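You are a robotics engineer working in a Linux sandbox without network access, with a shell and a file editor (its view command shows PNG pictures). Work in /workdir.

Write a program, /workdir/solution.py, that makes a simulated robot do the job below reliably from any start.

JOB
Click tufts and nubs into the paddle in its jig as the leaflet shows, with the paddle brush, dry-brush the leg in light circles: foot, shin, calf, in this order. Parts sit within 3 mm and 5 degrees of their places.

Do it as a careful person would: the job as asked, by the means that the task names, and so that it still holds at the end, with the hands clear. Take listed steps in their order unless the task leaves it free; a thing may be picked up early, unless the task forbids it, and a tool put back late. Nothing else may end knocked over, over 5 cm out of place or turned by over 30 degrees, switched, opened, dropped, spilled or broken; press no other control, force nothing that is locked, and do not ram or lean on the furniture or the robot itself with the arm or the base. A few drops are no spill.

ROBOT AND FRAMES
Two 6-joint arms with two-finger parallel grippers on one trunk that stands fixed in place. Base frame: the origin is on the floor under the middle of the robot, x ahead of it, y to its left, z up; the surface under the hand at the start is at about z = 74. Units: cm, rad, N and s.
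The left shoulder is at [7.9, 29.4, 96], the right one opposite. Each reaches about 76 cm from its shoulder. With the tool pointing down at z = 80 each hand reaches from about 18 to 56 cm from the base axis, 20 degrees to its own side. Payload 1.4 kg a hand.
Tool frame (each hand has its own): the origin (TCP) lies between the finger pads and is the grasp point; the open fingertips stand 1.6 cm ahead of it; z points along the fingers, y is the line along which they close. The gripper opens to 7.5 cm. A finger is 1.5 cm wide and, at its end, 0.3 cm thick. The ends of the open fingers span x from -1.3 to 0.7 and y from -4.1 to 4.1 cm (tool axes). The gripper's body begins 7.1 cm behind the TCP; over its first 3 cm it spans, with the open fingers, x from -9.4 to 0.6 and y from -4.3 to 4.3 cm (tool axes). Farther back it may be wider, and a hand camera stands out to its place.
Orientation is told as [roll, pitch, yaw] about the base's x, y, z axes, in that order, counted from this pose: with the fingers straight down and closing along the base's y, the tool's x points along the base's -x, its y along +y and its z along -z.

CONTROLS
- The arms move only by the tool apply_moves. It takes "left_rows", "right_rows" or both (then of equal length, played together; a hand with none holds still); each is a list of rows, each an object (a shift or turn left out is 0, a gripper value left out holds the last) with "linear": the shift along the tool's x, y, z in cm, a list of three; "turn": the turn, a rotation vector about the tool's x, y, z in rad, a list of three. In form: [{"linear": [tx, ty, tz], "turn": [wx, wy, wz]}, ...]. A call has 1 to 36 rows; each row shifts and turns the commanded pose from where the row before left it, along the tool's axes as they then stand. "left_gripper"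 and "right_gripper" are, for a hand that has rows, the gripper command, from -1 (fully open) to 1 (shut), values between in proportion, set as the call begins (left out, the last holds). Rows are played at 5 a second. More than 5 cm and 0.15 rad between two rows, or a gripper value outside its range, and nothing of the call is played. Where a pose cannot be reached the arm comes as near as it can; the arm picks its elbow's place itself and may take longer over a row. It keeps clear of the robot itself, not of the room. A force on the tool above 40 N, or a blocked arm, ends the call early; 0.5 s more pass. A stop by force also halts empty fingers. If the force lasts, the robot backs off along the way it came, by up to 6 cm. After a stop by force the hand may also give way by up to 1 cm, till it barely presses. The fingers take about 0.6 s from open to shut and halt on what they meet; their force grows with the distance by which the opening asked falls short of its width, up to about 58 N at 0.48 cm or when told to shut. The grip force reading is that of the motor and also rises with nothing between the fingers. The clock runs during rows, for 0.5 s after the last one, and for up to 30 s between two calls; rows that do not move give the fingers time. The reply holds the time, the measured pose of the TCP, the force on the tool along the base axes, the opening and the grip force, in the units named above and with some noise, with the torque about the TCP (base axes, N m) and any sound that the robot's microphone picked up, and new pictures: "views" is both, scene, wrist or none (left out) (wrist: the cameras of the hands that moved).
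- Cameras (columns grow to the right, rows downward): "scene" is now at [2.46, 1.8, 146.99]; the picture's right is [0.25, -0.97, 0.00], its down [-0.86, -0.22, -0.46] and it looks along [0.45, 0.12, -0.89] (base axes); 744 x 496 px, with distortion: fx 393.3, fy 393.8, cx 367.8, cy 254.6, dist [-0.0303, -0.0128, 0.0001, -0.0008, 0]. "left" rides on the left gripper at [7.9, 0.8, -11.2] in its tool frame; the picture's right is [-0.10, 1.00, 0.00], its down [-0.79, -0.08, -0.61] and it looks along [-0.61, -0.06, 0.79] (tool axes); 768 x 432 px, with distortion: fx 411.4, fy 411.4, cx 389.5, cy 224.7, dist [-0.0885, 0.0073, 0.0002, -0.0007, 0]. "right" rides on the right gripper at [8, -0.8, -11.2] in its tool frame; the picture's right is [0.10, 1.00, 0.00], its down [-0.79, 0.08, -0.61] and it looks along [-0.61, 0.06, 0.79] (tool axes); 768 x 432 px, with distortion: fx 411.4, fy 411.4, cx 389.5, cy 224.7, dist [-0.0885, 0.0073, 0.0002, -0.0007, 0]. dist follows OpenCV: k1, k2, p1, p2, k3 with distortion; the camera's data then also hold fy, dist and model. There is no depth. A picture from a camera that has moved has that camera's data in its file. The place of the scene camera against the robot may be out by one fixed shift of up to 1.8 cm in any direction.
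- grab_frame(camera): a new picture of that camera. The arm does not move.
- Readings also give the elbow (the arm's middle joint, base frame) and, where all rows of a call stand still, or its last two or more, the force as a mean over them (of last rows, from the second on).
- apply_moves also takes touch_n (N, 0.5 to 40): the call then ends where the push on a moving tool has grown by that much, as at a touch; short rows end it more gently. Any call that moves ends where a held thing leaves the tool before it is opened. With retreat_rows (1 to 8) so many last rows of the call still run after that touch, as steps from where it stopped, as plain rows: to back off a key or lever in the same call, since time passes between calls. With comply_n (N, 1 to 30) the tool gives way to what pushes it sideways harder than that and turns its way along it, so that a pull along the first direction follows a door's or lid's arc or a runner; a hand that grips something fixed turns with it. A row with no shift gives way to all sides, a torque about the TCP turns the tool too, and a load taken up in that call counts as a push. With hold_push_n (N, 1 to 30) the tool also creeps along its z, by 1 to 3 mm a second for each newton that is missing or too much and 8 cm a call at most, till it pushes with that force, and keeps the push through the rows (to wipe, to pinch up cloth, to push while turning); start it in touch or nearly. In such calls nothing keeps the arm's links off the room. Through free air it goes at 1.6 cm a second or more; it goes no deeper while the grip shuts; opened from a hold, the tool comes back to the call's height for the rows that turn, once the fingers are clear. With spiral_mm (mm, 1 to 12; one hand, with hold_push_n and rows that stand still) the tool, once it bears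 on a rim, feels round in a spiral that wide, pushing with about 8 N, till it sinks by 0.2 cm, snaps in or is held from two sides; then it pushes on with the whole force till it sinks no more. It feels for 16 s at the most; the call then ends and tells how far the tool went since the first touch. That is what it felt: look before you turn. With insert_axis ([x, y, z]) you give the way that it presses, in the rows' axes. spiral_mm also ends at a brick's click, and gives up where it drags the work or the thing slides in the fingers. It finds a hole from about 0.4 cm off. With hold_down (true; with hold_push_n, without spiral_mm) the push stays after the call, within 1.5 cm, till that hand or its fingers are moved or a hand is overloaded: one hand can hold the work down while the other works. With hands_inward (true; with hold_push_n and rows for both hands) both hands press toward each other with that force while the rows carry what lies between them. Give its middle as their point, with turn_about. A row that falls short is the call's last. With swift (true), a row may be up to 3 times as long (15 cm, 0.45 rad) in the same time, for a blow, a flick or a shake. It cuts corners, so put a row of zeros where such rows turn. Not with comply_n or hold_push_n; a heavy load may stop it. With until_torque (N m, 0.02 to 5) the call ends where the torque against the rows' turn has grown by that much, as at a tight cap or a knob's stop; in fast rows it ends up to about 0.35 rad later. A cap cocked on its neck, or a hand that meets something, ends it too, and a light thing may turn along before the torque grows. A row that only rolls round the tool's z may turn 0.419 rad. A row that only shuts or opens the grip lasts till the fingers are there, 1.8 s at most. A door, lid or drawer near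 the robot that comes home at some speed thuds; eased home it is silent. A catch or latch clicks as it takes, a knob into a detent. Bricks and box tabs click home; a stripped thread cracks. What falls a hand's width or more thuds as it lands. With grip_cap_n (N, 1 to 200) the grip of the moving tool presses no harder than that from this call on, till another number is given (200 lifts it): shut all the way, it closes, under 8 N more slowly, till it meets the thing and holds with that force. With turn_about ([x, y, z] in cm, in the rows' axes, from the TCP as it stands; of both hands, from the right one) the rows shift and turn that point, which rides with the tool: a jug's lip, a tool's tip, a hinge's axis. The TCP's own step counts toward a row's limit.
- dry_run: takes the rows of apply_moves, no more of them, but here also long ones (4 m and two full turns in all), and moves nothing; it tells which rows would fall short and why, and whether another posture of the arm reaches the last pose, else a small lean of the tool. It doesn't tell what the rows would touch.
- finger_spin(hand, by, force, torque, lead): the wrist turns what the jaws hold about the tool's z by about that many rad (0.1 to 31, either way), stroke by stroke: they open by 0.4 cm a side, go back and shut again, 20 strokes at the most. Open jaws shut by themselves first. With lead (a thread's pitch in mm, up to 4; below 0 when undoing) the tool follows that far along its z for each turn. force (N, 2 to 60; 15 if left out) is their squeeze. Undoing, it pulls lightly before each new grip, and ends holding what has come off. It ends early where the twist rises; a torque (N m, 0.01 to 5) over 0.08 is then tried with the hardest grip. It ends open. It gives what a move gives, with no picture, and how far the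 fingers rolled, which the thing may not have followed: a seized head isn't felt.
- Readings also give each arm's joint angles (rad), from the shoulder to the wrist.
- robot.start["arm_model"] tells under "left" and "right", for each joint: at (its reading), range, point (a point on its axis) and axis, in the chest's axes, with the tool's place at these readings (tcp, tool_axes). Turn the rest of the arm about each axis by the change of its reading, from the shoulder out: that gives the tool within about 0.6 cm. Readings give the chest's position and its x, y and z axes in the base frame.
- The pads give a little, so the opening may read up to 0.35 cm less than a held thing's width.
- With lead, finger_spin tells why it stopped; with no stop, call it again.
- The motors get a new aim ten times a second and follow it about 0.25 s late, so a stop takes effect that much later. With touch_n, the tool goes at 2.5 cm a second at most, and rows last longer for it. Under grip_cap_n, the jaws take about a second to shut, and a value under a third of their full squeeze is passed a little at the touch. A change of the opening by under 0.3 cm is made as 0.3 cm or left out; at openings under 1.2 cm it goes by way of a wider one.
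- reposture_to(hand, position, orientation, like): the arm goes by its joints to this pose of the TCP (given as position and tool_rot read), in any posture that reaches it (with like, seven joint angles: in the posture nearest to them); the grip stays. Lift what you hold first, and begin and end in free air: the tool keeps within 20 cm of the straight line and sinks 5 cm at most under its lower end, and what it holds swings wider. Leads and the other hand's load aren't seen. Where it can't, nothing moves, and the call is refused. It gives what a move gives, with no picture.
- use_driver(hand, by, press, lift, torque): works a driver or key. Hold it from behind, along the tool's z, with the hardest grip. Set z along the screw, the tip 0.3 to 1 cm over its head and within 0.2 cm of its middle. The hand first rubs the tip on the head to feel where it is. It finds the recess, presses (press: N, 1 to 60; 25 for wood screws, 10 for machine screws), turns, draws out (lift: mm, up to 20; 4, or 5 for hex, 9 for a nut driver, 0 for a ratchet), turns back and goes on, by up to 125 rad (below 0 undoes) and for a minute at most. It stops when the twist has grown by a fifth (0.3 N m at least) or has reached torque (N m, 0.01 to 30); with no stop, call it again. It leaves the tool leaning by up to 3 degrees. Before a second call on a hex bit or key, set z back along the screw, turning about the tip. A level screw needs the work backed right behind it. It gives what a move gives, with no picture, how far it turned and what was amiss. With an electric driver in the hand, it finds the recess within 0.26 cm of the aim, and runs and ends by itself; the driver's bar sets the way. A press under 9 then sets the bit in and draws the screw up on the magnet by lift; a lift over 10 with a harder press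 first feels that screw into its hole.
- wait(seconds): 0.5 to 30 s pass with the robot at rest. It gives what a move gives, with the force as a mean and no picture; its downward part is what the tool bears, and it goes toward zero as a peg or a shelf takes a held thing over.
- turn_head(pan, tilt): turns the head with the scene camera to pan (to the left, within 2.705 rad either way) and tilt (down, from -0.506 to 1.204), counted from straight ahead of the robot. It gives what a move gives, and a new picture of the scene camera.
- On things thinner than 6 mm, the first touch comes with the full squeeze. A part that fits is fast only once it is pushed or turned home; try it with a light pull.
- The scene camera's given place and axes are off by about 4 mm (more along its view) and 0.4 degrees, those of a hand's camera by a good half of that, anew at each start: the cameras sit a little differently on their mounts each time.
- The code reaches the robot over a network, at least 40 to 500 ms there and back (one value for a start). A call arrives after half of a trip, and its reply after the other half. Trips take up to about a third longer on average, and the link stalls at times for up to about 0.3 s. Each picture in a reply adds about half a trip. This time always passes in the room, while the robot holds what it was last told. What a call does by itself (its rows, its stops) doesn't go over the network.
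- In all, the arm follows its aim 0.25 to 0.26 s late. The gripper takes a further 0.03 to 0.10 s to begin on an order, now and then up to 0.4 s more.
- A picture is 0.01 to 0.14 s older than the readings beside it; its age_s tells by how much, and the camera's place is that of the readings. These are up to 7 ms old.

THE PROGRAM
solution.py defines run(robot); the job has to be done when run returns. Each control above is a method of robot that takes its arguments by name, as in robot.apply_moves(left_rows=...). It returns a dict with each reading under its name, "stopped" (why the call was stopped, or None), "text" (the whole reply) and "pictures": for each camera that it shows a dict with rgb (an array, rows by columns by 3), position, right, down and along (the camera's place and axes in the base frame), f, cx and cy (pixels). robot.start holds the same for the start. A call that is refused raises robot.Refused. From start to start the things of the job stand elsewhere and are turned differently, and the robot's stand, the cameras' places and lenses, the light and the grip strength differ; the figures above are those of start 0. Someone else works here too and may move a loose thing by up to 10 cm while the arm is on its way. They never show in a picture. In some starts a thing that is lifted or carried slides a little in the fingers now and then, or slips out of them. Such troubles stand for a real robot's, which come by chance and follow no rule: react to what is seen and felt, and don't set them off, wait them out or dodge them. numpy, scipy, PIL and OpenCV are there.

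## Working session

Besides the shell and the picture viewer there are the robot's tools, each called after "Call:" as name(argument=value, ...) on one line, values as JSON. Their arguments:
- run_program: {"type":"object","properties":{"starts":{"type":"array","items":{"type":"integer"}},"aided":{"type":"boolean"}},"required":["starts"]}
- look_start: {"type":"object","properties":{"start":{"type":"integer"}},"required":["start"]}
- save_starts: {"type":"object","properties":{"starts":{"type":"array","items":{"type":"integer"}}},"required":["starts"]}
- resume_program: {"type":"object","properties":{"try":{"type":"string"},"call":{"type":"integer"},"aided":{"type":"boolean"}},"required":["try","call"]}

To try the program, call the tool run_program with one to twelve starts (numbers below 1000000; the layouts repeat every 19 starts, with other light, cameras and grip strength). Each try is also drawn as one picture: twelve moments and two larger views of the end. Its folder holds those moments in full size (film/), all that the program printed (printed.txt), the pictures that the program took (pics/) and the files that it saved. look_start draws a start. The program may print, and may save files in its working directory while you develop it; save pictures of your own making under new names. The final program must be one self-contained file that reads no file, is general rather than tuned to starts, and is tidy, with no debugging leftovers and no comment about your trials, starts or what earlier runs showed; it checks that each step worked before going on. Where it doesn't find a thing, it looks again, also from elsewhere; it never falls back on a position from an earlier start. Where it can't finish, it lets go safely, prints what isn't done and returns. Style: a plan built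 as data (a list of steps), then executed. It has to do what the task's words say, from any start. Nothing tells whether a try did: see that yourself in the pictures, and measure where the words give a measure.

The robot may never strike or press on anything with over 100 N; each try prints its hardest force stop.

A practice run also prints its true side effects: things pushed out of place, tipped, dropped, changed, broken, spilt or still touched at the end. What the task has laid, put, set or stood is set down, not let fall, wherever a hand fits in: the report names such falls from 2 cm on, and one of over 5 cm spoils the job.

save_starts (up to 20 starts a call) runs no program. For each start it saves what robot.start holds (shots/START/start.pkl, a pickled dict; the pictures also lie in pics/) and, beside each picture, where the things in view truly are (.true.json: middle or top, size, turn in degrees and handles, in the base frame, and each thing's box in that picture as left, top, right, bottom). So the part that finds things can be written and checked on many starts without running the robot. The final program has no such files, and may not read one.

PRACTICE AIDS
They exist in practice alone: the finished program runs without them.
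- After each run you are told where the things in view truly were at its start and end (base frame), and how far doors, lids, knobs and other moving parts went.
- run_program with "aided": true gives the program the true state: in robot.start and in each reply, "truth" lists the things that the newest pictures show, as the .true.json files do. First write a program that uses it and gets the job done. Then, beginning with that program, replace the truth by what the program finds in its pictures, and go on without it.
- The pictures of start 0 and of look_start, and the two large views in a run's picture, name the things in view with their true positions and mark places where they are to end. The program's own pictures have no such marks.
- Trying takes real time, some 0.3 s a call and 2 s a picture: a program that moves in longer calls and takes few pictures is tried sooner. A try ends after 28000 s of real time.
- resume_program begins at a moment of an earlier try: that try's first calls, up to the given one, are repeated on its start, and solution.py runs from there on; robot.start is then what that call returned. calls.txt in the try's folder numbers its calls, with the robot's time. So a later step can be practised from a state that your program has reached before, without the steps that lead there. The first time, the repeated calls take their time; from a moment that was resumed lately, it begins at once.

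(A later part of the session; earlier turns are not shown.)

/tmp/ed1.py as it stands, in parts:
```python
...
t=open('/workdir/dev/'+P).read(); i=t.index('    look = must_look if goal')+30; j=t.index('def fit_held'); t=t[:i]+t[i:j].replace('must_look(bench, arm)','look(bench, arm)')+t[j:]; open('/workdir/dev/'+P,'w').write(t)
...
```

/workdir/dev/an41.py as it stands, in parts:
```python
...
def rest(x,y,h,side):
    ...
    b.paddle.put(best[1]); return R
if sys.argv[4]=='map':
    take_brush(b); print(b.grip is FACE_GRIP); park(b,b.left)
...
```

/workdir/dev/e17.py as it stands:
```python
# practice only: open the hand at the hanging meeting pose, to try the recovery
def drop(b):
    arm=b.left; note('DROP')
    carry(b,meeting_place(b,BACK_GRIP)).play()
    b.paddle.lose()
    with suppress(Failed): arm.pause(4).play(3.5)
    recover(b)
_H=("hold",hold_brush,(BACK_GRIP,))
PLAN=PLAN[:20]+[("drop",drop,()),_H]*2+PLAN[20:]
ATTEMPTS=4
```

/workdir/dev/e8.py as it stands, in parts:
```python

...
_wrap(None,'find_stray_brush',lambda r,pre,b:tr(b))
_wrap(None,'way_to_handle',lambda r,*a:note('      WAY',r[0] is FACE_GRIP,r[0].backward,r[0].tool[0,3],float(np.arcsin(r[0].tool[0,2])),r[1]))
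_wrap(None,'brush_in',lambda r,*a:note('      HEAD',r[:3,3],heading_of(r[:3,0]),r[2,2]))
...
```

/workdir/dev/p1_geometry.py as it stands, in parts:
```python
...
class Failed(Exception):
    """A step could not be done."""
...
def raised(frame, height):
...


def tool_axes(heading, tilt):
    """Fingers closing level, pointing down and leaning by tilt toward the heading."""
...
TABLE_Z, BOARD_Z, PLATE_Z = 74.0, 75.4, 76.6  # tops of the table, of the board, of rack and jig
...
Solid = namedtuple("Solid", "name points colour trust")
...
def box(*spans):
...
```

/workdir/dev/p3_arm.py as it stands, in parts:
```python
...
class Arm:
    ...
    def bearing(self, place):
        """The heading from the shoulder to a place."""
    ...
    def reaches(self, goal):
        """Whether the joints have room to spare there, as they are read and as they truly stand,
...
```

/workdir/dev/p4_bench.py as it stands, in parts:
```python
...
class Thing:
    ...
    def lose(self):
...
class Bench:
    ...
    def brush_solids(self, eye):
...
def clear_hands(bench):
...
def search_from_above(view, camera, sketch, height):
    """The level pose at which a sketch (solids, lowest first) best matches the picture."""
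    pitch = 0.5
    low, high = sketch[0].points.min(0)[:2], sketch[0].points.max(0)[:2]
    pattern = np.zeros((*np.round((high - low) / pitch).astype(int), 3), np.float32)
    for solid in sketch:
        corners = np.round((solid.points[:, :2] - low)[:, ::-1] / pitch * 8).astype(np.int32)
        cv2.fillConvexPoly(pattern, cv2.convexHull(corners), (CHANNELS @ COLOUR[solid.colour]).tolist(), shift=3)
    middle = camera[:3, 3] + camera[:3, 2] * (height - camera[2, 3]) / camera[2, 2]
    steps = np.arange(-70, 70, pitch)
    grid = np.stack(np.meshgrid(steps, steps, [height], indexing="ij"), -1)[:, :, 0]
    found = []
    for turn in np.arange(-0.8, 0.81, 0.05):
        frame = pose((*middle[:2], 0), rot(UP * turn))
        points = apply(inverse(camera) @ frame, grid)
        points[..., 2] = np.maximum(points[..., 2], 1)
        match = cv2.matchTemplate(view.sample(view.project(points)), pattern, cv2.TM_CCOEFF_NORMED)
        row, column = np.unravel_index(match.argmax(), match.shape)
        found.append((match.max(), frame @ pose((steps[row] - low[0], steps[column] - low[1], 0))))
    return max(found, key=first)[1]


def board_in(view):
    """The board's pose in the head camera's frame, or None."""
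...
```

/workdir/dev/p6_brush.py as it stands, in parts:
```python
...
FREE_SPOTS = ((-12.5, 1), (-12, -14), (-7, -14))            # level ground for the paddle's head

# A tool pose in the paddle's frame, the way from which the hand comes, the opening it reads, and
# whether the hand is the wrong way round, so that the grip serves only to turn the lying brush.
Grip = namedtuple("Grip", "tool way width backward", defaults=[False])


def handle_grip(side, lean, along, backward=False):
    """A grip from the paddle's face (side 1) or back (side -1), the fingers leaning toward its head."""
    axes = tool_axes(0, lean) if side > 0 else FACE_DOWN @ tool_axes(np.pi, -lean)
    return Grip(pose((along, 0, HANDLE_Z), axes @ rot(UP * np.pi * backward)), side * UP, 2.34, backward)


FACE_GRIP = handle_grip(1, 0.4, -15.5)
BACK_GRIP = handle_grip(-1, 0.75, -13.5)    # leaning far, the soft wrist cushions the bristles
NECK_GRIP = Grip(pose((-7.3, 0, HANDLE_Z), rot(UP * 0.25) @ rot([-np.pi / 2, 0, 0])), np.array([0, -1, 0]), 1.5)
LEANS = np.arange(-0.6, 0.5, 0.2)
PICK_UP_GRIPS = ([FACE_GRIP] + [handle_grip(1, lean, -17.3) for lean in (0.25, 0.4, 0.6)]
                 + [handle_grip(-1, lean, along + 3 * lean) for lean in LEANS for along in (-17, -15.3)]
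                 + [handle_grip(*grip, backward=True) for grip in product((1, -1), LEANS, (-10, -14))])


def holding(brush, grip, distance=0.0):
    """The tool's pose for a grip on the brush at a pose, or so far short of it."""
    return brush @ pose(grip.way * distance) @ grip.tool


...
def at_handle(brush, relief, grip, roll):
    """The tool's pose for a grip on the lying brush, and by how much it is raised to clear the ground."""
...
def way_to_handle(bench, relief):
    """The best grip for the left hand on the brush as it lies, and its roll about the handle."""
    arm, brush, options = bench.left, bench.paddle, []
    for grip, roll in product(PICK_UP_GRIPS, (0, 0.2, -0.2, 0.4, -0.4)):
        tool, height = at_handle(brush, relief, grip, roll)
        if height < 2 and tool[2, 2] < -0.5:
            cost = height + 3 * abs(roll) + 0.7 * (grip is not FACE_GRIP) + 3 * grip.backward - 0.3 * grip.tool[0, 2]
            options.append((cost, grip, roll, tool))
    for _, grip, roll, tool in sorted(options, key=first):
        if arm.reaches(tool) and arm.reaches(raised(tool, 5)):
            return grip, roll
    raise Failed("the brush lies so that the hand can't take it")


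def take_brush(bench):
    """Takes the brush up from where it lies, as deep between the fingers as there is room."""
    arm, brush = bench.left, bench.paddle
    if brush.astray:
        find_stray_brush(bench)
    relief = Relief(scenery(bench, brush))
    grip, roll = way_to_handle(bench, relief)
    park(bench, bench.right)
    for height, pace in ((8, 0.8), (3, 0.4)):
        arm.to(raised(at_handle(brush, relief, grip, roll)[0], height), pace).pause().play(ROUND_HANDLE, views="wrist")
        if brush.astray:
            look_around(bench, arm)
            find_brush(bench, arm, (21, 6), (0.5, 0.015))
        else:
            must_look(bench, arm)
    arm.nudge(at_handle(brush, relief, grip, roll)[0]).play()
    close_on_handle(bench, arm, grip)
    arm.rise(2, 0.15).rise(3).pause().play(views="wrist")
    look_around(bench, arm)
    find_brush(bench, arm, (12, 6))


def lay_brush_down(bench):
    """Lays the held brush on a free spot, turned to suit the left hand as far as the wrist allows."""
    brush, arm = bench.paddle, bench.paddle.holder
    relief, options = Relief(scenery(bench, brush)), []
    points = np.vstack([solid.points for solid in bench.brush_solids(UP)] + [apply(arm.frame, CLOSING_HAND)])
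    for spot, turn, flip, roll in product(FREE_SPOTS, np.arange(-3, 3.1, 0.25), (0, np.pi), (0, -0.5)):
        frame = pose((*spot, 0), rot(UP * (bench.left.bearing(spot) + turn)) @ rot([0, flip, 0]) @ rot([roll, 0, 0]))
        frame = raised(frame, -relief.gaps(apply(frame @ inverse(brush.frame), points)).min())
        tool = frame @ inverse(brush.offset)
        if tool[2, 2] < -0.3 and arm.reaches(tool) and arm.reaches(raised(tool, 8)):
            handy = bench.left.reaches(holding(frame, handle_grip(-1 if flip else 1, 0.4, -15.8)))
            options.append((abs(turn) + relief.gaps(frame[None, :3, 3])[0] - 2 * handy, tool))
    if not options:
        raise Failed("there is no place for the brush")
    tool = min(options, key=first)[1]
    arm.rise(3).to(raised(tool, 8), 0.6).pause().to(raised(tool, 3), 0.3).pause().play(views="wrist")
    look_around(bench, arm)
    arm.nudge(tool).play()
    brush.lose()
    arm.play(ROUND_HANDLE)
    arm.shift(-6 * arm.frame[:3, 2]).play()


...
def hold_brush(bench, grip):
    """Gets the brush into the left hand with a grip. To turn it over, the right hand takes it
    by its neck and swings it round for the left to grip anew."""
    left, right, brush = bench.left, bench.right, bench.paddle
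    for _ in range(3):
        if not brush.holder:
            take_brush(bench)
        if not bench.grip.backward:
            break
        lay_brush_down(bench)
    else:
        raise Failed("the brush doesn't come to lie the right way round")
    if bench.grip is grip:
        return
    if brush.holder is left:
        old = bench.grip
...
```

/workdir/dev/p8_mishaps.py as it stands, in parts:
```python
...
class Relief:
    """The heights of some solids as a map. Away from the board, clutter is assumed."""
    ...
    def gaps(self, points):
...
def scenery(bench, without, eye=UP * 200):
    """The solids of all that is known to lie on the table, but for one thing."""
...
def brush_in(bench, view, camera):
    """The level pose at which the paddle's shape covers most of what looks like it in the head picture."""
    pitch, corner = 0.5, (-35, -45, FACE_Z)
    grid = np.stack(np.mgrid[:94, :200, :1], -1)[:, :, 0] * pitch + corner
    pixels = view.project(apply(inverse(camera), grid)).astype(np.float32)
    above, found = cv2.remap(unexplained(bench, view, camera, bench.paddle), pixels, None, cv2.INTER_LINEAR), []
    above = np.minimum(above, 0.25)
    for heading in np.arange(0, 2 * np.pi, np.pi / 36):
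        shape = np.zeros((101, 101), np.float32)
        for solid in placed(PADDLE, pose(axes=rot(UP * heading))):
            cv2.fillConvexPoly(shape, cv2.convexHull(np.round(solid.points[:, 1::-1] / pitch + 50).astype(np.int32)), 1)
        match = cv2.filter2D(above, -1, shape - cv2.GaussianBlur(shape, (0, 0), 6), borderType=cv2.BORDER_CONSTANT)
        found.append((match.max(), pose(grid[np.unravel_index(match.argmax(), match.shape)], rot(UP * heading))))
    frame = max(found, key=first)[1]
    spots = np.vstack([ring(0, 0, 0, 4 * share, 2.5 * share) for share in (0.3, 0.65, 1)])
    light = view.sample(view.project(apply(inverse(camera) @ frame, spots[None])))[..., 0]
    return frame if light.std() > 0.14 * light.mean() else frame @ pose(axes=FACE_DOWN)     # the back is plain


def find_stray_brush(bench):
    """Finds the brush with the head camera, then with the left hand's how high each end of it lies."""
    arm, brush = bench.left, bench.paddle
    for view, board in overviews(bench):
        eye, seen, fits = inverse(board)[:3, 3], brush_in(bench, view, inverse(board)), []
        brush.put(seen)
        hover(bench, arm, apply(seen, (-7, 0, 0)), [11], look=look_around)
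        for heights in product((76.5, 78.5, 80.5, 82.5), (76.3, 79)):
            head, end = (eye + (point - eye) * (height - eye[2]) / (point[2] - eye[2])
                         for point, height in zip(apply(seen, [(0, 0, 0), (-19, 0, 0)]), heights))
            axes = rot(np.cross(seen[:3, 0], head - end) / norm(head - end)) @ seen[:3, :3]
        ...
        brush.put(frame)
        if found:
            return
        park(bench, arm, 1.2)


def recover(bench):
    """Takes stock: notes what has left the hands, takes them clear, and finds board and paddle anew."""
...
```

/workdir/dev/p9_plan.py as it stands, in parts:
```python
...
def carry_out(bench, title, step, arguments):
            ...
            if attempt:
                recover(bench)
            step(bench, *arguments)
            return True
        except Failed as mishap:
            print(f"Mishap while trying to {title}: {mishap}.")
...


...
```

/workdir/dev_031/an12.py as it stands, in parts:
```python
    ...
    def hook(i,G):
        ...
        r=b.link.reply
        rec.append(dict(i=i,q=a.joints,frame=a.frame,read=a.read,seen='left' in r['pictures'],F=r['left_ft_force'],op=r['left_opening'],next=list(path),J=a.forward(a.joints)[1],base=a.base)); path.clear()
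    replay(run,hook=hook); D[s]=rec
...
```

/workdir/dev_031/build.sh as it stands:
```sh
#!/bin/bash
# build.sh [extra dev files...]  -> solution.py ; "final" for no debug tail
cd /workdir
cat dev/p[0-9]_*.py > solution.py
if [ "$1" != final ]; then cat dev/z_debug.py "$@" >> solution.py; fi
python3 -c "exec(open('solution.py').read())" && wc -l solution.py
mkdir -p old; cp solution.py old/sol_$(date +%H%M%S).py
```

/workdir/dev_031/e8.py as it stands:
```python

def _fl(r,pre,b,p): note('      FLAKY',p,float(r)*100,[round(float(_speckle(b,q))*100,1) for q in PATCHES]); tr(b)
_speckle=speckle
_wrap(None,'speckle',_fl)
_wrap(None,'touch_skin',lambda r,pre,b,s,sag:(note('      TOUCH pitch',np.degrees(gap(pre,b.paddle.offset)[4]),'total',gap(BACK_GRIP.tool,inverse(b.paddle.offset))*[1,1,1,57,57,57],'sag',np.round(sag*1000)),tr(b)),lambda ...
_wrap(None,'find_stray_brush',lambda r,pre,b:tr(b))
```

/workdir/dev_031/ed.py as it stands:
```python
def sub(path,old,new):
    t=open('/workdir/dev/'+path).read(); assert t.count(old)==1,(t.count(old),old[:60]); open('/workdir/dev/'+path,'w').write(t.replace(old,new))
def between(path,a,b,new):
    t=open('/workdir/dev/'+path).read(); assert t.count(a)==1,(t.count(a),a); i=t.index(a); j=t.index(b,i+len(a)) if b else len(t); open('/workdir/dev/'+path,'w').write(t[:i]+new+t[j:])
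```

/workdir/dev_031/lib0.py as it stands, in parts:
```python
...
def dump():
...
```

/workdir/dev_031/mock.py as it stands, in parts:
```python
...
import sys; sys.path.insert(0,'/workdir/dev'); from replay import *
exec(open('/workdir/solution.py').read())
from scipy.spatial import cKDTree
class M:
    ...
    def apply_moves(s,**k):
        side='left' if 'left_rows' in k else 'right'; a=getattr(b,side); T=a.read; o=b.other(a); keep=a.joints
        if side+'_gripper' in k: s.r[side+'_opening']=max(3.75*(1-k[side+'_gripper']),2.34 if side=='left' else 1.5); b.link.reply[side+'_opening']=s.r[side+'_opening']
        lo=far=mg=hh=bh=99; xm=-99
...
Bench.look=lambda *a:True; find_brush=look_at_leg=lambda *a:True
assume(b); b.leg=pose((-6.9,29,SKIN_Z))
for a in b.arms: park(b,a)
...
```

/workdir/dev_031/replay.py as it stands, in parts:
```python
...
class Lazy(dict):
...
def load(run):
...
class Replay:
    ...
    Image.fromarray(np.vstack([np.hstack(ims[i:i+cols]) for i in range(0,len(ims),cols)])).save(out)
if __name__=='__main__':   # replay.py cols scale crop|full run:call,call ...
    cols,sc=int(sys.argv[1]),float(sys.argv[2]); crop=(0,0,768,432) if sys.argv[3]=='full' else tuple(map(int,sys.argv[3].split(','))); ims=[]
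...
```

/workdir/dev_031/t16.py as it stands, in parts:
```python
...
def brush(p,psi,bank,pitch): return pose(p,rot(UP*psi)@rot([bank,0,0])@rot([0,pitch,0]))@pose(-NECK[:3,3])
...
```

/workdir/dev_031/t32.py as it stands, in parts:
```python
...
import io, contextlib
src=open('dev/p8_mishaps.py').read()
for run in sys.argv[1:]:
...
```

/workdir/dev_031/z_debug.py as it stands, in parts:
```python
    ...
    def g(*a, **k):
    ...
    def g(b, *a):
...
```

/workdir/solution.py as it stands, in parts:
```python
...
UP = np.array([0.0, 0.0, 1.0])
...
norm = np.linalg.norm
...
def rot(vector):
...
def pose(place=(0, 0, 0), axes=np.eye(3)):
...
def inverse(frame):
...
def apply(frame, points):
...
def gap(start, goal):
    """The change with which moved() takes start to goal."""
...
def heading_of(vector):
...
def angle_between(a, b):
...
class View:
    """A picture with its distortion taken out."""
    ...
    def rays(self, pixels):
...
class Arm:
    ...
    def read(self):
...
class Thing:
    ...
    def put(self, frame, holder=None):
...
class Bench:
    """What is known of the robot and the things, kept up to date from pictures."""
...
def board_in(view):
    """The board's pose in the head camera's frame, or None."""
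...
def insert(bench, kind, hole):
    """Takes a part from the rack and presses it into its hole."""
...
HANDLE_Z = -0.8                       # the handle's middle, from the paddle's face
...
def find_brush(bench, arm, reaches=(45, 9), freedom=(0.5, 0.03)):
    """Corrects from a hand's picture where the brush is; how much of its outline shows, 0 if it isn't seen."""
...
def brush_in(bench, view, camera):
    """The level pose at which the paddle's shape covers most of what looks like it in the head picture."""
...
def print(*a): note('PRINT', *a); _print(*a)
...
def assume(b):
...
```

View /workdir/v/a.png

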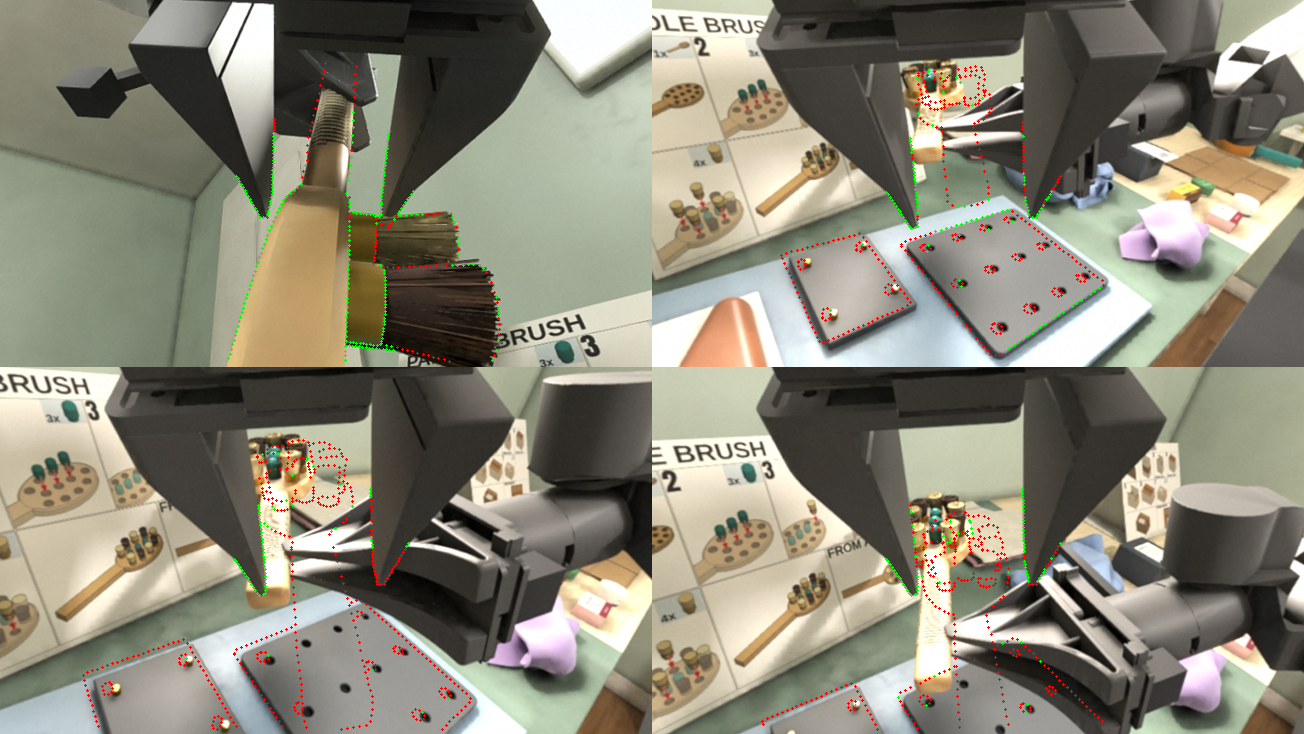

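```bash
cd /workdir; cat > dev/an44.py <<'E'
# collect head+hand views of stray brushes with truth
import sys; sys.path.insert(0,'/workdir/dev')
from replay import *
import io, contextlib
def go(run):
    G={}; code=f'/workdir/runs/{run}/solution.py'; exec(compile(open(code).read(),code,'exec'),G)
    R=Replay(load(run),9999); oh,ob=G['hover'],G['brush_in']; out=[]; cur={}
    def bi(b,view,cam):
        cur.update(head=R.i,cam=cam); return ob(b,view,cam)
    def hv(b,arm,*a,**k):
        oh(b,arm,*a,**k)
        if 'look' in k:
            T=[t for i in (cur['head'],R.i) for t in R.L[i][2].get('truth',[]) if t['name']=='paddle brush']
            if T and sum(o['truth']['centre']==T[-1]['centre'] for o in out)<2:
                out.append(dict(cur,run=run,call=R.i,tool=arm.frame,eye=arm.eye,leg=b.leg,base=b.left.base,truth=T[-1],headpic=dict(R.L[cur['head']][2]['pictures']['scene']),pic=dict(R.L[R.i][2]['pictures']['left'])))
            elif T and len(out)>2: raise Stop
    G['hover'],G['brush_in']=hv,bi
    with contextlib.redirect_stdout(io.StringIO()):
        try: G['run'](R)
        except Stop: pass
    return out
from multiprocessing import Pool
with Pool(2) as p: D=sum(p.map(go,sys.argv[1:],1),[])
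pickle.dump(D,open('/workdir/dev/stray.pkl','wb')); print(len(D))
E
time python3 dev/an44.py $(ls runs | grep "^03[12]_" | grep -v "start53\|start210")
```

```text
49
real	5m47.006s
user	10m26.458s
sys	0m5.766s
```

```bash
cd /workdir; cat > dev/an45.py <<'E'
import sys; sys.path.insert(0,'/workdir/dev')
from replay import *
exec(open('/workdir/solution.py').read())
D=pickle.load(open('dev/stray.pkl','rb'))
b=Bench(Replay(load('032_start203'),0)); assume(b); b.right.base=pose((0,-200,0))
def setup(d):
    a=b.left; a.base=d['base']; a.slack=np.zeros(6); a.slack=gap(a.frame,d['tool']); a.eye=d['eye']; b.leg=d['leg']
    b.link.reply['pictures']={'left':Lazy(d['pic'])}; b.link.reply['left_opening']=7.5; b.paddle.astray=True
    return View(Lazy(d['headpic']))
def err(d,F):
    t=d['truth']; F=inverse(d['base'])@F; v=np.subtract(t['centre'],t['handles'][0])
    return '%.1f/%.0f/%.0f'%(norm(apply(F,(-7,0,-.8))-t['centre']),np.degrees(angle_between(v,F[:3,0])),np.degrees(angle_between(F[:3,2],UP))-t['tilt'])
def go(d):
    view=setup(d); brush,arm=b.paddle,b.left
    eye,seen=d['cam'][:3,3],brush_in(b,view,d['cam']); plain=seen[2,2]; seen=pose(seen[:3,3],rot(UP*heading_of(seen[:3,0]))); res=[]
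    for roll in (0,np.pi,1.95,-1.95):
        fits=[]
        for heights in product((76.5, 78.5, 80.5, 82.5), (76.3, 79,81.5)):
            head, end = (eye + (point - eye) * (height - eye[2]) / (point[2] - eye[2]) for point, height in zip(apply(seen, [(0, 0, 0), (-19, 0, 0)]), heights))
            axes = rot(np.cross(seen[:3, 0], head - end) / norm(head - end)) @ seen[:3, :3]@rot([roll,0,0])
            brush.put(pose(head, axes) @ pose(-UP * HANDLE_Z))
            fits.append((find_brush(b, arm, (45, 12, 6), (1, 0.1)), brush.frame))
        res.append(max(fits,key=first))
    s,F=max(res,key=first)
    return f"{d['run'][1:3]}_{d['run'][9:]}:{d['call']} t{d['truth']['tilt']} head {err(d,seen)[:6]} {plain:.0f} | "+' '.join('%.2f'%r[0] for r in res)+' '+err(d,F)
if __name__=='__main__':
    from multiprocessing import Pool
    with Pool(2) as p:
        for o in p.imap(go,D): print(o,flush=True)
E
time python3 dev/an45.py
```

```text
Traceback (most recent call last):
  File "/workdir/dev/an45.py", line 29, in <module>
    for o in p.imap(go,D): print(o,flush=True)
                           ~~~~~^^^^^^^^^^^^^^
TypeError: print() got an unexpected keyword argument 'flush'

real	0m6.122s
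user	0m9.109s
sys	0m0.284s
```

```bash
cd /workdir; sed -i 's/print(o,flush=True)/print(o)/' dev/an45.py; time python3 dev/an45.py
```

```text
31_27:187 t167 head 3.3/3/ -1 | 0.00 0.95 0.00 0.65 0.4/1/0
31_27:214 t180 head 6.9/2/ -1 | 0.00 0.71 0.00 0.00 1.0/1/-1
31_39:223 t147 head 1.4/45 1 | 0.00 0.74 0.00 0.00 1.1/1/-0
31_39:226 t147 head 1.5/45 1 | 0.00 0.73 0.00 0.00 1.1/2/-0
31_40:219 t180 head 6.0/0/ -1 | 0.00 0.78 0.00 0.00 0.1/2/-1
31_41:185 t180 head 6.8/1/ -1 | 0.00 0.70 0.00 0.00 0.7/1/-1
31_43:185 t180 head 6.4/1/ -1 | 0.00 0.75 0.00 0.00 0.8/1/-1
31_43:217 t153 head 4.1/4/ -1 | 0.00 0.75 0.00 0.00 0.6/1/-1
31_45:181 t180 head 5.6/0/ -1 | 0.00 0.71 0.00 0.00 1.8/1/-1
31_45:210 t180 head 5.9/2/ -1 | 0.00 0.70 0.00 0.00 1.6/2/-1
31_45:239 t8 head 1.4/9/ 1 | 0.81 0.54 0.00 0.56 1.5/0/-0
31_45:245 t8 head 1.4/9/ 1 | 0.84 0.54 0.00 0.57 1.5/0/-0
31_48:215 t38 head 0.8/5/ 1 | 0.00 0.00 0.00 0.00 1.2/5/-37
31_48:218 t38 head 0.8/5/ 1 | 0.00 0.00 0.00 0.00 1.3/5/-37
31_54:203 t23 head 1.1/3/ 1 | 0.80 0.65 0.00 0.70 1.3/0/1
31_54:214 t19 head 1.4/5/ 1 | 0.79 0.51 0.00 0.57 1.3/0/1
31_74:197 t180 head 3.2/3/ -1 | 0.00 0.74 0.00 0.00 0.4/1/-1
32_200:220 t163 head 1.6/1/ -1 | 0.00 0.80 0.00 0.00 1.3/1/-0
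32_200:226 t163 head 1.6/1/ -1 | 0.00 0.79 0.00 0.00 1.2/1/-0
32_201:196 t18 head 2.3/10 1 | 0.86 0.00 0.00 0.54 0.9/0/0
32_201:226 t163 head 2.2/24 -1 | 0.00 0.85 0.61 0.00 0.7/1/-0
32_201:232 t163 head 2.2/24 -1 | 0.00 0.70 0.55 0.00 0.9/7/7
32_202:194 t12 head 2.7/12 1 | 0.86 0.52 0.00 0.50 1.5/0/-0
32_202:222 t100 head 3.7/15 1 | 0.00 0.56 0.00 0.94 1.8/0/1
32_202:225 t100 head 3.6/15 1 | 0.00 0.56 0.00 0.94 1.8/0/1
32_203:192 t12 head 2.3/12 1 | 0.84 0.00 0.00 0.00 0.7/1/0
32_203:221 t15 head 2.4/13 1 | 0.82 0.00 0.00 0.00 0.7/0/-0
32_204:183 t163 head 1.7/15 -1 | 0.00 0.78 0.00 0.00 0.7/2/-1
32_204:196 t180 head 1.8/0/ -1 | 0.00 0.95 0.53 0.00 0.5/0/-0
32_204:227 t97 head 6.0/17 1 | 0.00 0.00 0.00 0.00 5.6/16/-96
32_204:230 t97 head 6.7/17 1 | 0.00 0.00 0.00 0.00 6.3/16/-96
32_205:187 t12 head 3.1/12 1 | 0.80 0.00 0.00 0.00 3.3/1/0
32_205:215 t81 head 2.4/4/ 1 | 0.00 0.00 0.00 0.88 3.0/0/-0
32_205:218 t81 head 2.5/4/ 1 | 0.00 0.00 0.00 0.87 3.2/0/-0
32_206:194 t25 head 1.5/2/ 1 | 0.78 0.73 0.00 0.75 1.5/1/0
32_206:224 t6 head 1.1/6/ 1 | 0.76 0.61 0.00 0.52 1.1/0/-0
32_206:236 t0 head 1.4/1/ 1 | 0.91 0.62 0.00 0.64 1.2/1/0
32_207:200 t0 head 0.5/1/ 1 | 0.81 0.00 0.00 0.53 0.6/1/0
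32_207:213 t6 head 0.5/4/ 1 | 0.84 0.00 0.54 0.00 0.3/1/0
32_207:242 t100 head 3.0/3/ 1 | 0.00 0.00 0.00 0.94 0.7/0/0
32_207:245 t100 head 2.9/3/ 1 | 0.00 0.00 0.00 0.96 0.5/0/-0
32_208:196 t18 head 1.4/3/ 1 | 0.81 0.72 0.00 0.69 1.1/1/-0
32_208:224 t100 head 2.0/13 1 | 0.00 0.00 0.00 0.96 1.2/1/0
32_208:227 t100 head 2.1/13 1 | 0.00 0.00 0.00 0.95 1.1/0/1
32_209:187 t12 head 1.7/12 1 | 0.85 0.00 0.00 0.54 0.6/0/-0
32_209:215 t11 head 1.4/12 1 | 0.87 0.54 0.00 0.61 0.5/0/1
32_209:227 t0 head 1.1/4/ 1 | 0.92 0.59 0.00 0.52 0.5/1/0
32_217:186 t100 head 3.1/13 1 | 0.00 0.52 0.00 0.97 0.3/1/0
32_217:189 t100 head 2.9/13 1 | 0.00 0.56 0.00 0.99 0.4/0/0
real	2m2.561s
user	3m32.245s
sys	0m2.358s
```

```bash
cd /workdir; cat > dev/an46.py <<'E'
exec(open('dev/an45.py').read().split("if __name__")[0])
def go2(d):
    view=setup(d); brush,arm=b.paddle,b.left; out=f"{d['run'][1:3]}_{d['run'][9:]}:{d['call']} t{d['truth']['tilt']}"
    for v,cam in ((view,d['cam']),(b.link.view('left'),arm.camera)):
        eye,seen=cam[:3,3],brush_in(b,v,cam); seen=pose(seen[:3,3],rot(UP*heading_of(seen[:3,0]))); fits=[]
        for roll,*heights in product((0,np.pi,1.75,-1.75,.8,-.8),(76.5, 78.5, 80.5, 82.5), (75.5, 79)):
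            head, end = (eye + (point - eye) * (height - eye[2]) / (point[2] - eye[2]) for point, height in zip(apply(seen, [(0, 0, 0), (-19, 0, 0)]), heights))
            axes = rot(np.cross(seen[:3, 0], head - end) / norm(head - end)) @ seen[:3, :3]@rot([roll,0,0])
            brush.put(pose(head, axes) @ pose(-UP * HANDLE_Z))
            fits.append((find_brush(b, arm, (60,21, 9, 6), (1, 0.1)), brush.frame))
        s,F=max(fits,key=first); out+=' | hint %s %.2f %s'%(err(d,seen)[:6],s,err(d,F))
    return out
from multiprocessing import Pool
seen_=set(); E=[d for d in D if not (str(d['truth']['centre']) in seen_ or seen_.add(str(d['truth']['centre'])))]
with Pool(2) as p:
    for o in p.imap(go2,E): print(o)
E
time python3 dev/an46.py
```

```text
31_27:187 t167 | hint 3.3/3/ 0.95 0.4/1/0 | hint 3.3/7/ 0.95 0.4/1/0
31_27:214 t180 | hint 6.9/2/ 0.70 1.0/1/-1 | hint 7.0/2/ 0.71 1.0/1/-1
31_39:223 t147 | hint 1.4/45 0.74 1.1/1/-1 | hint 3.2/45 0.74 1.1/1/-1
31_40:219 t180 | hint 6.0/0/ 0.76 0.1/1/-1 | hint 7.7/16 0.00 10.0/163/-177
31_41:185 t180 | hint 6.8/1/ 0.69 1.0/2/-2 | hint 8.0/4/ 0.69 0.7/1/-1
31_43:185 t180 | hint 6.4/1/ 0.74 0.8/1/-1 | hint 6.4/6/ 0.74 0.8/2/-1
31_43:217 t153 | hint 4.1/4/ 0.76 0.5/1/-1 | hint 8.0/4/ 0.75 0.5/1/-1
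31_45:181 t180 | hint 5.6/0/ 0.71 1.7/1/-1 | hint 6.3/5/ 0.71 1.1/4/-3
31_45:210 t180 | hint 5.9/2/ 0.70 1.5/2/-1 | hint 6.5/2/ 0.70 1.6/2/-1
31_45:239 t8 | hint 1.4/9/ 0.81 1.5/1/-1 | hint 2.0/9/ 0.80 1.5/0/-0
31_48:215 t38 | hint 0.8/5/ 0.85 1.2/1/-0 | hint 0.3/6/ 0.85 1.2/1/-0
31_54:203 t23 | hint 1.1/3/ 0.80 1.3/0/1 | hint 2.6/3/ 0.79 1.3/0/1
31_54:214 t19 | hint 1.4/5/ 0.79 1.3/0/1 | hint 1.2/8/ 0.78 1.3/0/1
31_74:197 t180 | hint 3.2/3/ 0.74 0.4/1/-1 | hint 3.9/2/ 0.76 0.4/0/-1
32_200:220 t163 | hint 1.6/1/ 0.79 1.3/1/-0 | hint 1.7/1/ 0.79 1.3/1/-0
32_201:196 t18 | hint 2.3/10 0.85 0.9/0/0 | hint 2.5/13 0.87 0.9/0/-0
32_201:226 t163 | hint 2.2/24 0.86 0.7/1/-0 | hint 2.2/24 0.85 0.7/1/-0
32_202:194 t12 | hint 2.7/12 0.86 1.5/0/-0 | hint 4.5/17 0.85 1.5/0/-0
32_202:222 t100 | hint 3.7/15 0.94 1.8/0/1 | hint 3.7/18 0.94 1.8/0/1
32_203:192 t12 | hint 2.3/12 0.83 0.7/1/0 | hint 3.0/15 0.83 0.7/1/0
32_203:221 t15 | hint 2.4/13 0.82 0.7/0/-0 | hint 3.3/18 0.82 0.7/0/-0
32_204:183 t163 | hint 1.7/15 0.78 0.7/2/-1 | hint 1.2/17 0.78 0.7/2/-1
32_204:196 t180 | hint 1.8/0/ 0.94 0.5/0/-1 | hint 1.8/0/ 0.95 0.5/0/-0
32_204:227 t97 | hint 6.0/17 0.92 0.5/1/-0 | hint 10.5/1 0.00 10.7/157/-94
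32_205:187 t12 | hint 3.1/12 0.81 3.3/1/0 | hint 3.3/16 0.80 3.3/1/0
32_205:215 t81 | hint 2.4/4/ 0.87 3.0/0/-0 | hint 2.3/5/ 0.87 3.0/0/-0
32_206:194 t25 | hint 1.5/2/ 0.78 1.6/1/0 | hint 1.5/6/ 0.77 1.5/1/0
32_206:224 t6 | hint 1.1/6/ 0.76 1.1/0/-0 | hint 1.1/6/ 0.76 1.1/0/-0
32_206:236 t0 | hint 1.4/1/ 0.91 1.2/1/0 | hint 0.6/1/ 0.91 1.2/1/0
32_207:200 t0 | hint 0.5/1/ 0.81 0.6/1/0 | hint 0.7/1/ 0.81 0.6/1/0
32_207:213 t6 | hint 0.5/4/ 0.84 0.3/1/0 | hint 2.8/6/ 0.84 0.3/1/0
32_207:242 t100 | hint 3.0/3/ 0.93 0.7/0/0 | hint 3.3/3/ 0.95 0.7/0/0
32_208:196 t18 | hint 1.4/3/ 0.81 1.1/1/-0 | hint 1.4/3/ 0.81 1.1/1/-0
32_208:224 t100 | hint 2.0/13 0.94 1.2/0/0 | hint 3.8/16 0.95 1.2/0/0
32_209:187 t12 | hint 1.7/12 0.86 0.6/0/-0 | hint 2.1/18 0.85 0.6/0/0
32_209:215 t11 | hint 1.4/12 0.87 0.5/0/1 | hint 1.6/14 0.87 0.5/0/1
32_209:227 t0 | hint 1.1/4/ 0.92 0.5/1/0 | hint 0.9/4/ 0.92 0.5/1/0
32_217:186 t100 | hint 3.1/13 0.97 0.3/1/0 | hint 4.0/13 0.97 0.3/1/0
real	3m52.661s
user	7m4.908s
sys	0m11.064s
```

```bash
cd /workdir; cat > /tmp/ed2.py <<'E'
import sys; sys.path.insert(0,'/workdir/dev')
from ed import *
P='p6_brush.py'
between(P,'# A tool pose in the paddle\'s frame, the way','def holding','''# A tool pose in the paddle's frame, the way from which the hand comes, the opening it reads, and
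# whether the grip serves only to lay the brush down better.
Grip = namedtuple("Grip", "tool way width makeshift", defaults=[False])


def handle_grip(side, lean, along, camera_to_head):
    """A grip from the paddle's face (side 0), back (2) or edges (1, 3), the fingers leaning toward its head."""
    about = rot([side * np.pi / 2, 0, 0])
    axes = about @ tool_axes(0, lean) @ rot(UP * np.pi * camera_to_head)
    return Grip(pose((along, 0, HANDLE_Z), axes), about[:, 2], 1.55 if side % 2 else 2.34)


FACE_GRIP = handle_grip(0, 0.4, -15.5, False)
BACK_GRIP = handle_grip(2, 0.75, -13.5, True)    # leaning far, the soft wrist cushions the bristles
NECK_GRIP = Grip(pose((-7.3, 0, HANDLE_Z), rot(UP * 0.25) @ rot([-np.pi / 2, 0, 0])), np.array([0, -1, 0]), 1.5)
LEANS = np.linspace(-0.6, 0.6, 7)
PICK_UP_GRIPS = (
    [FACE_GRIP] + [handle_grip(0, lean, -17.3, False) for lean in LEANS[4:]]
    + [handle_grip(2, lean, along + 3 * lean, True) for lean in LEANS[:6] for along in (-17, -15.3)]
    + [handle_grip(*grip)._replace(makeshift=True) for grip in product(range(4), LEANS, (-9.5, -14), (False, True))])


''')
between(P,'''    arm, brush, options = bench.left, bench.paddle, []
''','    for _, grip, roll, tool in sorted','''    arm, brush, options = bench.left, bench.paddle, []
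    for grip, roll in product(PICK_UP_GRIPS, (0, 0.2, -0.2, 0.4, -0.4)):
        if brush.frame[2, :3] @ grip.way > 0.5:
            tool, height = at_handle(brush, relief, grip, roll)
            cost = height + 3 * abs(roll) + 0.7 * (grip is not FACE_GRIP) + 3 * grip.makeshift - 0.3 * grip.tool[0, 2]
            options += [(cost, grip, roll, tool)] * int(height < 2)
''')
sub(P,'''    relief = Relief(scenery(bench, brush))
    grip, roll''','''    relief = Relief(scenery(bench, brush) + [s for s in bench.brush_solids(UP) if s.name not in ("handle", "cord")])
    grip, roll''')
between(P,'    for spot, turn, flip, roll in product(FREE_SPOTS','    if not options:\n        raise Failed("there is no place for the brush','''    for spot, turn, side, roll in product(FREE_SPOTS, np.arange(-3, 3.1, 0.3), (0, 2), (0, 0.6, -0.6)):
        axes = rot(UP * (bench.left.bearing(spot) + turn)) @ rot([0, side * np.pi / 2, 0]) @ rot([roll, 0, 0])
        frame = pose((*spot, 0), axes)
        frame = raised(frame, -relief.gaps(apply(frame @ inverse(brush.frame), points)).min())
        tool = frame @ inverse(brush.offset)
        if tool[2, 2] < -0.3 and arm.reaches(tool) and arm.reaches(raised(tool, 8)):
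            handy = bench.left.reaches(holding(frame, handle_grip(side, 0.4, -15.8, side == 2)))
            options.append((abs(turn) + relief.gaps(frame[None, :3, 3])[0] - 2 * handy, tool))
''')
sub(P,'if not bench.grip.backward:','if not bench.grip.makeshift:')
P='p8_mishaps.py'
between(P,'    frame = max(found, key=first)[1]\n    spots','def find_stray_brush','''    return max(found, key=first)[1]


''')
sub(P,'''then with the left hand's how high each end of it lies."""''','''then with the left hand's on which side and how high it lies."""''')
sub(P,'for heights in product((76.5, 78.5, 80.5, 82.5), (76.3, 79)):','for roll, *heights in product((0, np.pi, 1.75, -1.75, 0.8, -0.8), (76.5, 78.5, 80.5, 82.5), (75.5, 79)):')
sub(P,'@ seen[:3, :3]\n','@ seen[:3, :3] @ rot([roll, 0, 0])\n')
sub(P,'(45, 12, 6), (1, 0.1)','(60, 21, 9, 6), (1, 0.1)')
sub(P,'''        if found:
            return
        park''','''        if found > 0.6:
            return
        park''')
sub('p9_plan.py','''                recover(bench)
''','''                recover(bench)
            if attempt > 1 and bench.paddle.holder:     # it may have slid in the fingers
                lay_brush_down(bench)
''')
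sub('e8.py','r[0].backward,','r[0].makeshift,r[0].way,')
E
python3 /tmp/ed2.py; dev/build.sh dev/r0.py
cat > dev/an47.py <<'E'
# poses of the recorded fallen brushes
exec(open('dev/an45.py').read().split("if __name__")[0])
def go2(d):
    view=setup(d); g=globals(); g['overviews']=lambda b:[(view,inverse(d['cam']))]; g['hover']=g['park']=lambda *a,**k:0
    find_stray_brush(b); return f"{d['run'][1:3]}_{d['run'][9:]}:{d['call']} t{d['truth']['tilt']}",b.paddle.frame,d['base'],d['leg']
from multiprocessing import Pool
E=[d for d in D if (d['run'][9:],d['call']) in (('39',223),('45',239),('48',215),('54',203),('200',220),('201',226),('202',222),('204',227),('205',215),('207',242),('208',224),('217',186))]
with Pool(2) as p: pickle.dump(p.map(go2,E),open('dev/fallen.pkl','wb'))
E
python3 dev/an47.py
cat > dev/an43.py <<'E'
exec(open('dev/an41.py').read().split("if sys.argv[4]")[0])
for name,F,base,leg in pickle.load(open('dev/fallen.pkl','rb'))[int(sys.argv[4])::2]:
    out=[name]; b.leg=leg
    for a in b.arms: a.base=base
    with contextlib.redirect_stdout(io.StringIO()) as o:
        clear_hands(b); b.paddle.put(F); b.paddle.astray=True
        try:
            for i in range(3):
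                take_brush(b); out.append(('M' if b.grip.makeshift else 'plain')+'%s lean %.1f at %.0f;'%(np.round(b.grip.way[1:]).astype(int),np.arcsin(b.grip.tool[0,2]),b.grip.tool[0,3]))
                if not b.grip.makeshift: break
                lay_brush_down(b); F=b.paddle.frame; out+=['laid',F[:3,3],round(heading_of(F[:3,0]),2),round(float(F[2,2]),2)]
                rest(*apply(F,(-7,0,0))[:2],heading_of(F[:3,0]),np.sign(F[2,2]))
        except Failed as e: out.append(e)
    L=[l.split() for l in o.getvalue().split('\n') if l]
    print(*out,'xmax',max(float(l[6]) for l in L),'margin',min(float(l[8]) for l in L)); b.paddle.lose()
E
for k in 0 1; do python3 dev/mock.py 46.4 15.3 "exec(open('dev/an43.py').read())" $k 2>&1 | grep -v "^  [lr]" | cut -c1-260 > /tmp/o$k & done; wait; cat /tmp/o0 /tmp/o1
```

```text
1966 solution.py
31_39:223 t147 M[ 0 -1] lean -0.4 at -10; laid [-12.50 1.00 77.95] 1.42 -1.0 plain[ 0 -1] lean 0.4 at -14; xmax -7.8 margin 0.11
31_48:215 t38 the brush lies so that the hand can't take it xmax -9.6 margin 0.03
32_200:220 t163 M[ 0 -1] lean -0.6 at -10; laid [-12.50 0.99 77.95] 0.78 -1.0 plain[ 0 -1] lean -0.2 at -18; xmax 11.1 margin 0.22
32_202:222 t100 the left hand missed the handle xmax 12.1 margin 0.2
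32_205:215 t81 the left hand missed the handle xmax 11.2 margin 0.27
32_208:224 t100 the left hand missed the handle xmax 10.9 margin 0.18
31_45:239 t8 M[0 1] lean 0.2 at -14; laid [-12.00 -14.00 78.10] -1.54 1.0 plain[0 1] lean 0.4 at -16; xmax 9.3 margin 0.26
31_54:203 t23 plain[0 1] lean 0.4 at -16; xmax -14.9 margin 0.26
32_201:226 t163 the brush lies so that the hand can't take it xmax -5.2 margin 0.26
Traceback (most recent call last):
  File "/workdir/dev/mock.py", line 33, in <module>
    exec(sys.argv[3])
    ~~~~^^^^^^^^^^^^^
  File "<string>", line 1, in <module>
  File "<string>", line 15, in <module>
ValueError: max() iterable argument is empty
```

```bash
cd /workdir; sed -i "s/2.34 if side=='left' else 1.5)/W[0] if side=='left' else 1.5)/" dev/mock.py; sed -i "s/^assume(b); b.leg/W=[2.34]; _wrap(None,'close_on_handle',before=lambda b,a,g:a is b.left and W.__setitem__(0,g.width))\nassume(b); b.leg/" dev/mock.py; sed -i "s/if l\]$/if l] or [[0]*9]/; s/out=\[name\]/out=[name,apply(inverse(base)@F,(-9.5,0,-.8)),F[:3,0]]/" dev/an43.py; for k in 0 1; do python3 dev/mock.py 46.4 15.3 "exec(open('dev/an43.py').read())" $k 2>&1 | grep -v "^  [lr]" | cut -c1-300 > /tmp/o$k & done; wait; cat /tmp/o0 /tmp/o1 | grep -v "31_39\|31_45\|31_54\|32_200"
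```

```text
31_48:215 t38 [55.51 13.70 78.04] [-0.99 0.14 0.10] the brush lies so that the hand can't take it xmax -9.6 margin 0.03
32_202:222 t100 [49.87 20.33 78.45] [-0.78 -0.59 0.22] M[-1  0] lean -0.4 at -10; laid [-12.00 -14.00 80.55] 2.38 -0.83 plain[ 0 -1] lean -0.6 at -17; xmax 12.1 margin 0.2
32_205:215 t81 [43.73 22.40 80.60] [-0.52 -0.85 -0.07] M[-1  0] lean 0.4 at -10; laid [-7.00 -14.00 79.89] -1.56 0.83 plain[0 1] lean 0.4 at -16; xmax 6.3 margin 0.13
32_208:224 t100 [45.29 21.72 78.76] [-0.65 -0.73 0.20] M[-1  0] lean -0.2 at -10; laid [-12.50 1.00 79.56] 2.67 -0.83 plain[ 0 -1] lean 0.0 at -15; xmax 11.8 margin 0.16
32_201:226 t163 [59.75 -1.94 77.21] [-0.65 0.73 0.22] the brush lies so that the hand can't take it xmax -5.2 margin 0.26
32_204:227 t97 [52.94 17.19 77.83] [-0.89 -0.36 0.27] the brush lies so that the hand can't take it xmax 0.0 margin 0.0
32_207:242 t100 [47.25 20.59 79.41] [-0.81 -0.58 -0.05] M[-1  0] lean 0.0 at -10; laid [-12.50 1.00 79.45] 2.32 -0.83 plain[ 0 -1] lean -0.4 at -18; xmax 8.0 margin 0.03
32_217:186 t100 [47.74 23.20 79.20] [-0.50 -0.86 0.14] M[-1  0] lean -0.2 at -10; laid [-12.50 1.00 79.46] 3.03 -0.83 plain[ 0 -1] lean -0.6 at -19; xmax 12.3 margin 0.03
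```

```bash
cd /workdir; cat > /tmp/lf.py <<'E'
import sys; sys.path.insert(0,'/workdir/dev')
from replay import *
exec(open('/workdir/solution.py').read())
L=load('031_start53'); p=L[160][2]['pictures']['scene']; v=View(p); cam=inverse(board_in(v))
K=np.array([[p['f'],0,p['cx']],[0,p['fy'],p['cy']],[0,0,1]]); px=cv2.undistortPoints(np.array([[(205,222),(367,208),(359,85),(177,98)]],float),K,np.array(p['dist']),P=K).reshape(-1,2)
r=v.rays(px)@cam[:3,:3].T; e=cam[:3,3]; B=[e+x*(74-e[2])/x[2] for x in r[:2]]; u=B[1]-B[0]
t=np.linalg.lstsq(np.c_[r[2],-r[3]],u,rcond=None)[0]; print(B,e+r[2]*t[0],e+r[3]*t[1])
E
python3 /tmp/lf.py
```

```text
[array([12.10, 30.37, 74.00]), array([18.85, -11.87, 74.00])] [35.19 -9.22 99.47] [28.42 33.02 99.43]
```

```bash
cd /workdir; python3 - <<'E'
import sys; sys.path.insert(0,'/workdir/dev')
from ed import *
between('p8_mishaps.py','SURROUNDS = ','class Relief','''SURROUNDS = (
    [Solid("floor", box((-45, 0), (-39, 51), [0]), "board", 0),
     Solid("table", box((-26, 24), (-38, 51), [TABLE_Z]), "board", 0)]
    + [Solid("leaflet", np.array([(11, 32, 77), (18, -14, 77), (30, -14, 77), (30, 32, 77)]) + (0.6 * up, 0, up), "card", 0)
       for up in range(0, 19, 3)])    # it leans back, here in steps


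''')
E
dev/build.sh dev/r0.py;  for k in 0 1; do python3 dev/mock.py 46.4 15.3 "exec(open('dev/an43.py').read())" $k 2>&1 | grep -v "^  [lr]" | cut -c1-300 > /tmp/o$k & done; wait; cat /tmp/o0 /tmp/o1 | grep -v "31_39\|31_45\|31_54\|32_200" | sed 's/\[[^]]*\] \[[^]]*\] //'
```

```text
1968 solution.py
31_48:215 t38 M[-1  0] lean -0.4 at -14; laid [-12.50 1.00 79.46] 2.28 -0.83 plain[ 0 -1] lean -0.6 at -17; xmax 12.4 margin 0.03
32_202:222 t100 M[-1  0] lean -0.4 at -14; laid [-12.50 1.00 79.46] 2.71 -0.83 plain[ 0 -1] lean -0.4 at -18; xmax 14.8 margin 0.31
32_205:215 t81 M[-1  0] lean 0.4 at -10; laid [-7.00 -14.00 79.88] -1.56 0.83 plain[0 1] lean 0.4 at -16; xmax 11.1 margin 0.13
32_208:224 t100 M[-1  0] lean -0.2 at -10; laid [-12.50 1.00 79.56] 2.67 -0.83 plain[ 0 -1] lean 0.0 at -15; xmax 11.8 margin 0.16
32_201:226 t163 the brush lies so that the hand can't take it xmax -5.2 margin 0.26
32_204:227 t97 M[-1  0] lean -0.4 at -10; laid [-12.50 1.00 79.47] 2.84 -0.83 plain[ 0 -1] lean 0.0 at -15; xmax 16.7 margin 0.24
32_207:242 t100 M[-1  0] lean 0.0 at -10; laid [-12.50 1.00 79.46] 2.32 -0.83 plain[ 0 -1] lean -0.4 at -18; xmax 8.0 margin 0.03
32_217:186 t100 M[-1  0] lean -0.2 at -10; laid [-12.50 1.00 79.46] 3.03 -0.83 plain[ 0 -1] lean -0.4 at -18; xmax 13.4 margin 0.03
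```

```bash
cd /workdir; dev/build.sh dev/r0.py dev/e8.py dev/e17.py; python3 dev/smoke.py 028_start117:30 | cut -c1-200
```

```text
1987 solution.py
028_start117 4 ['== check the left hand against the board', '== click a nub part into the middle far hole', 'PICK left nub [-14.30 -22.50 75.90] [0.00 0.28 1.40]', 'INSERT 78.2 [1.76 0.15 80.41] [0.00
```

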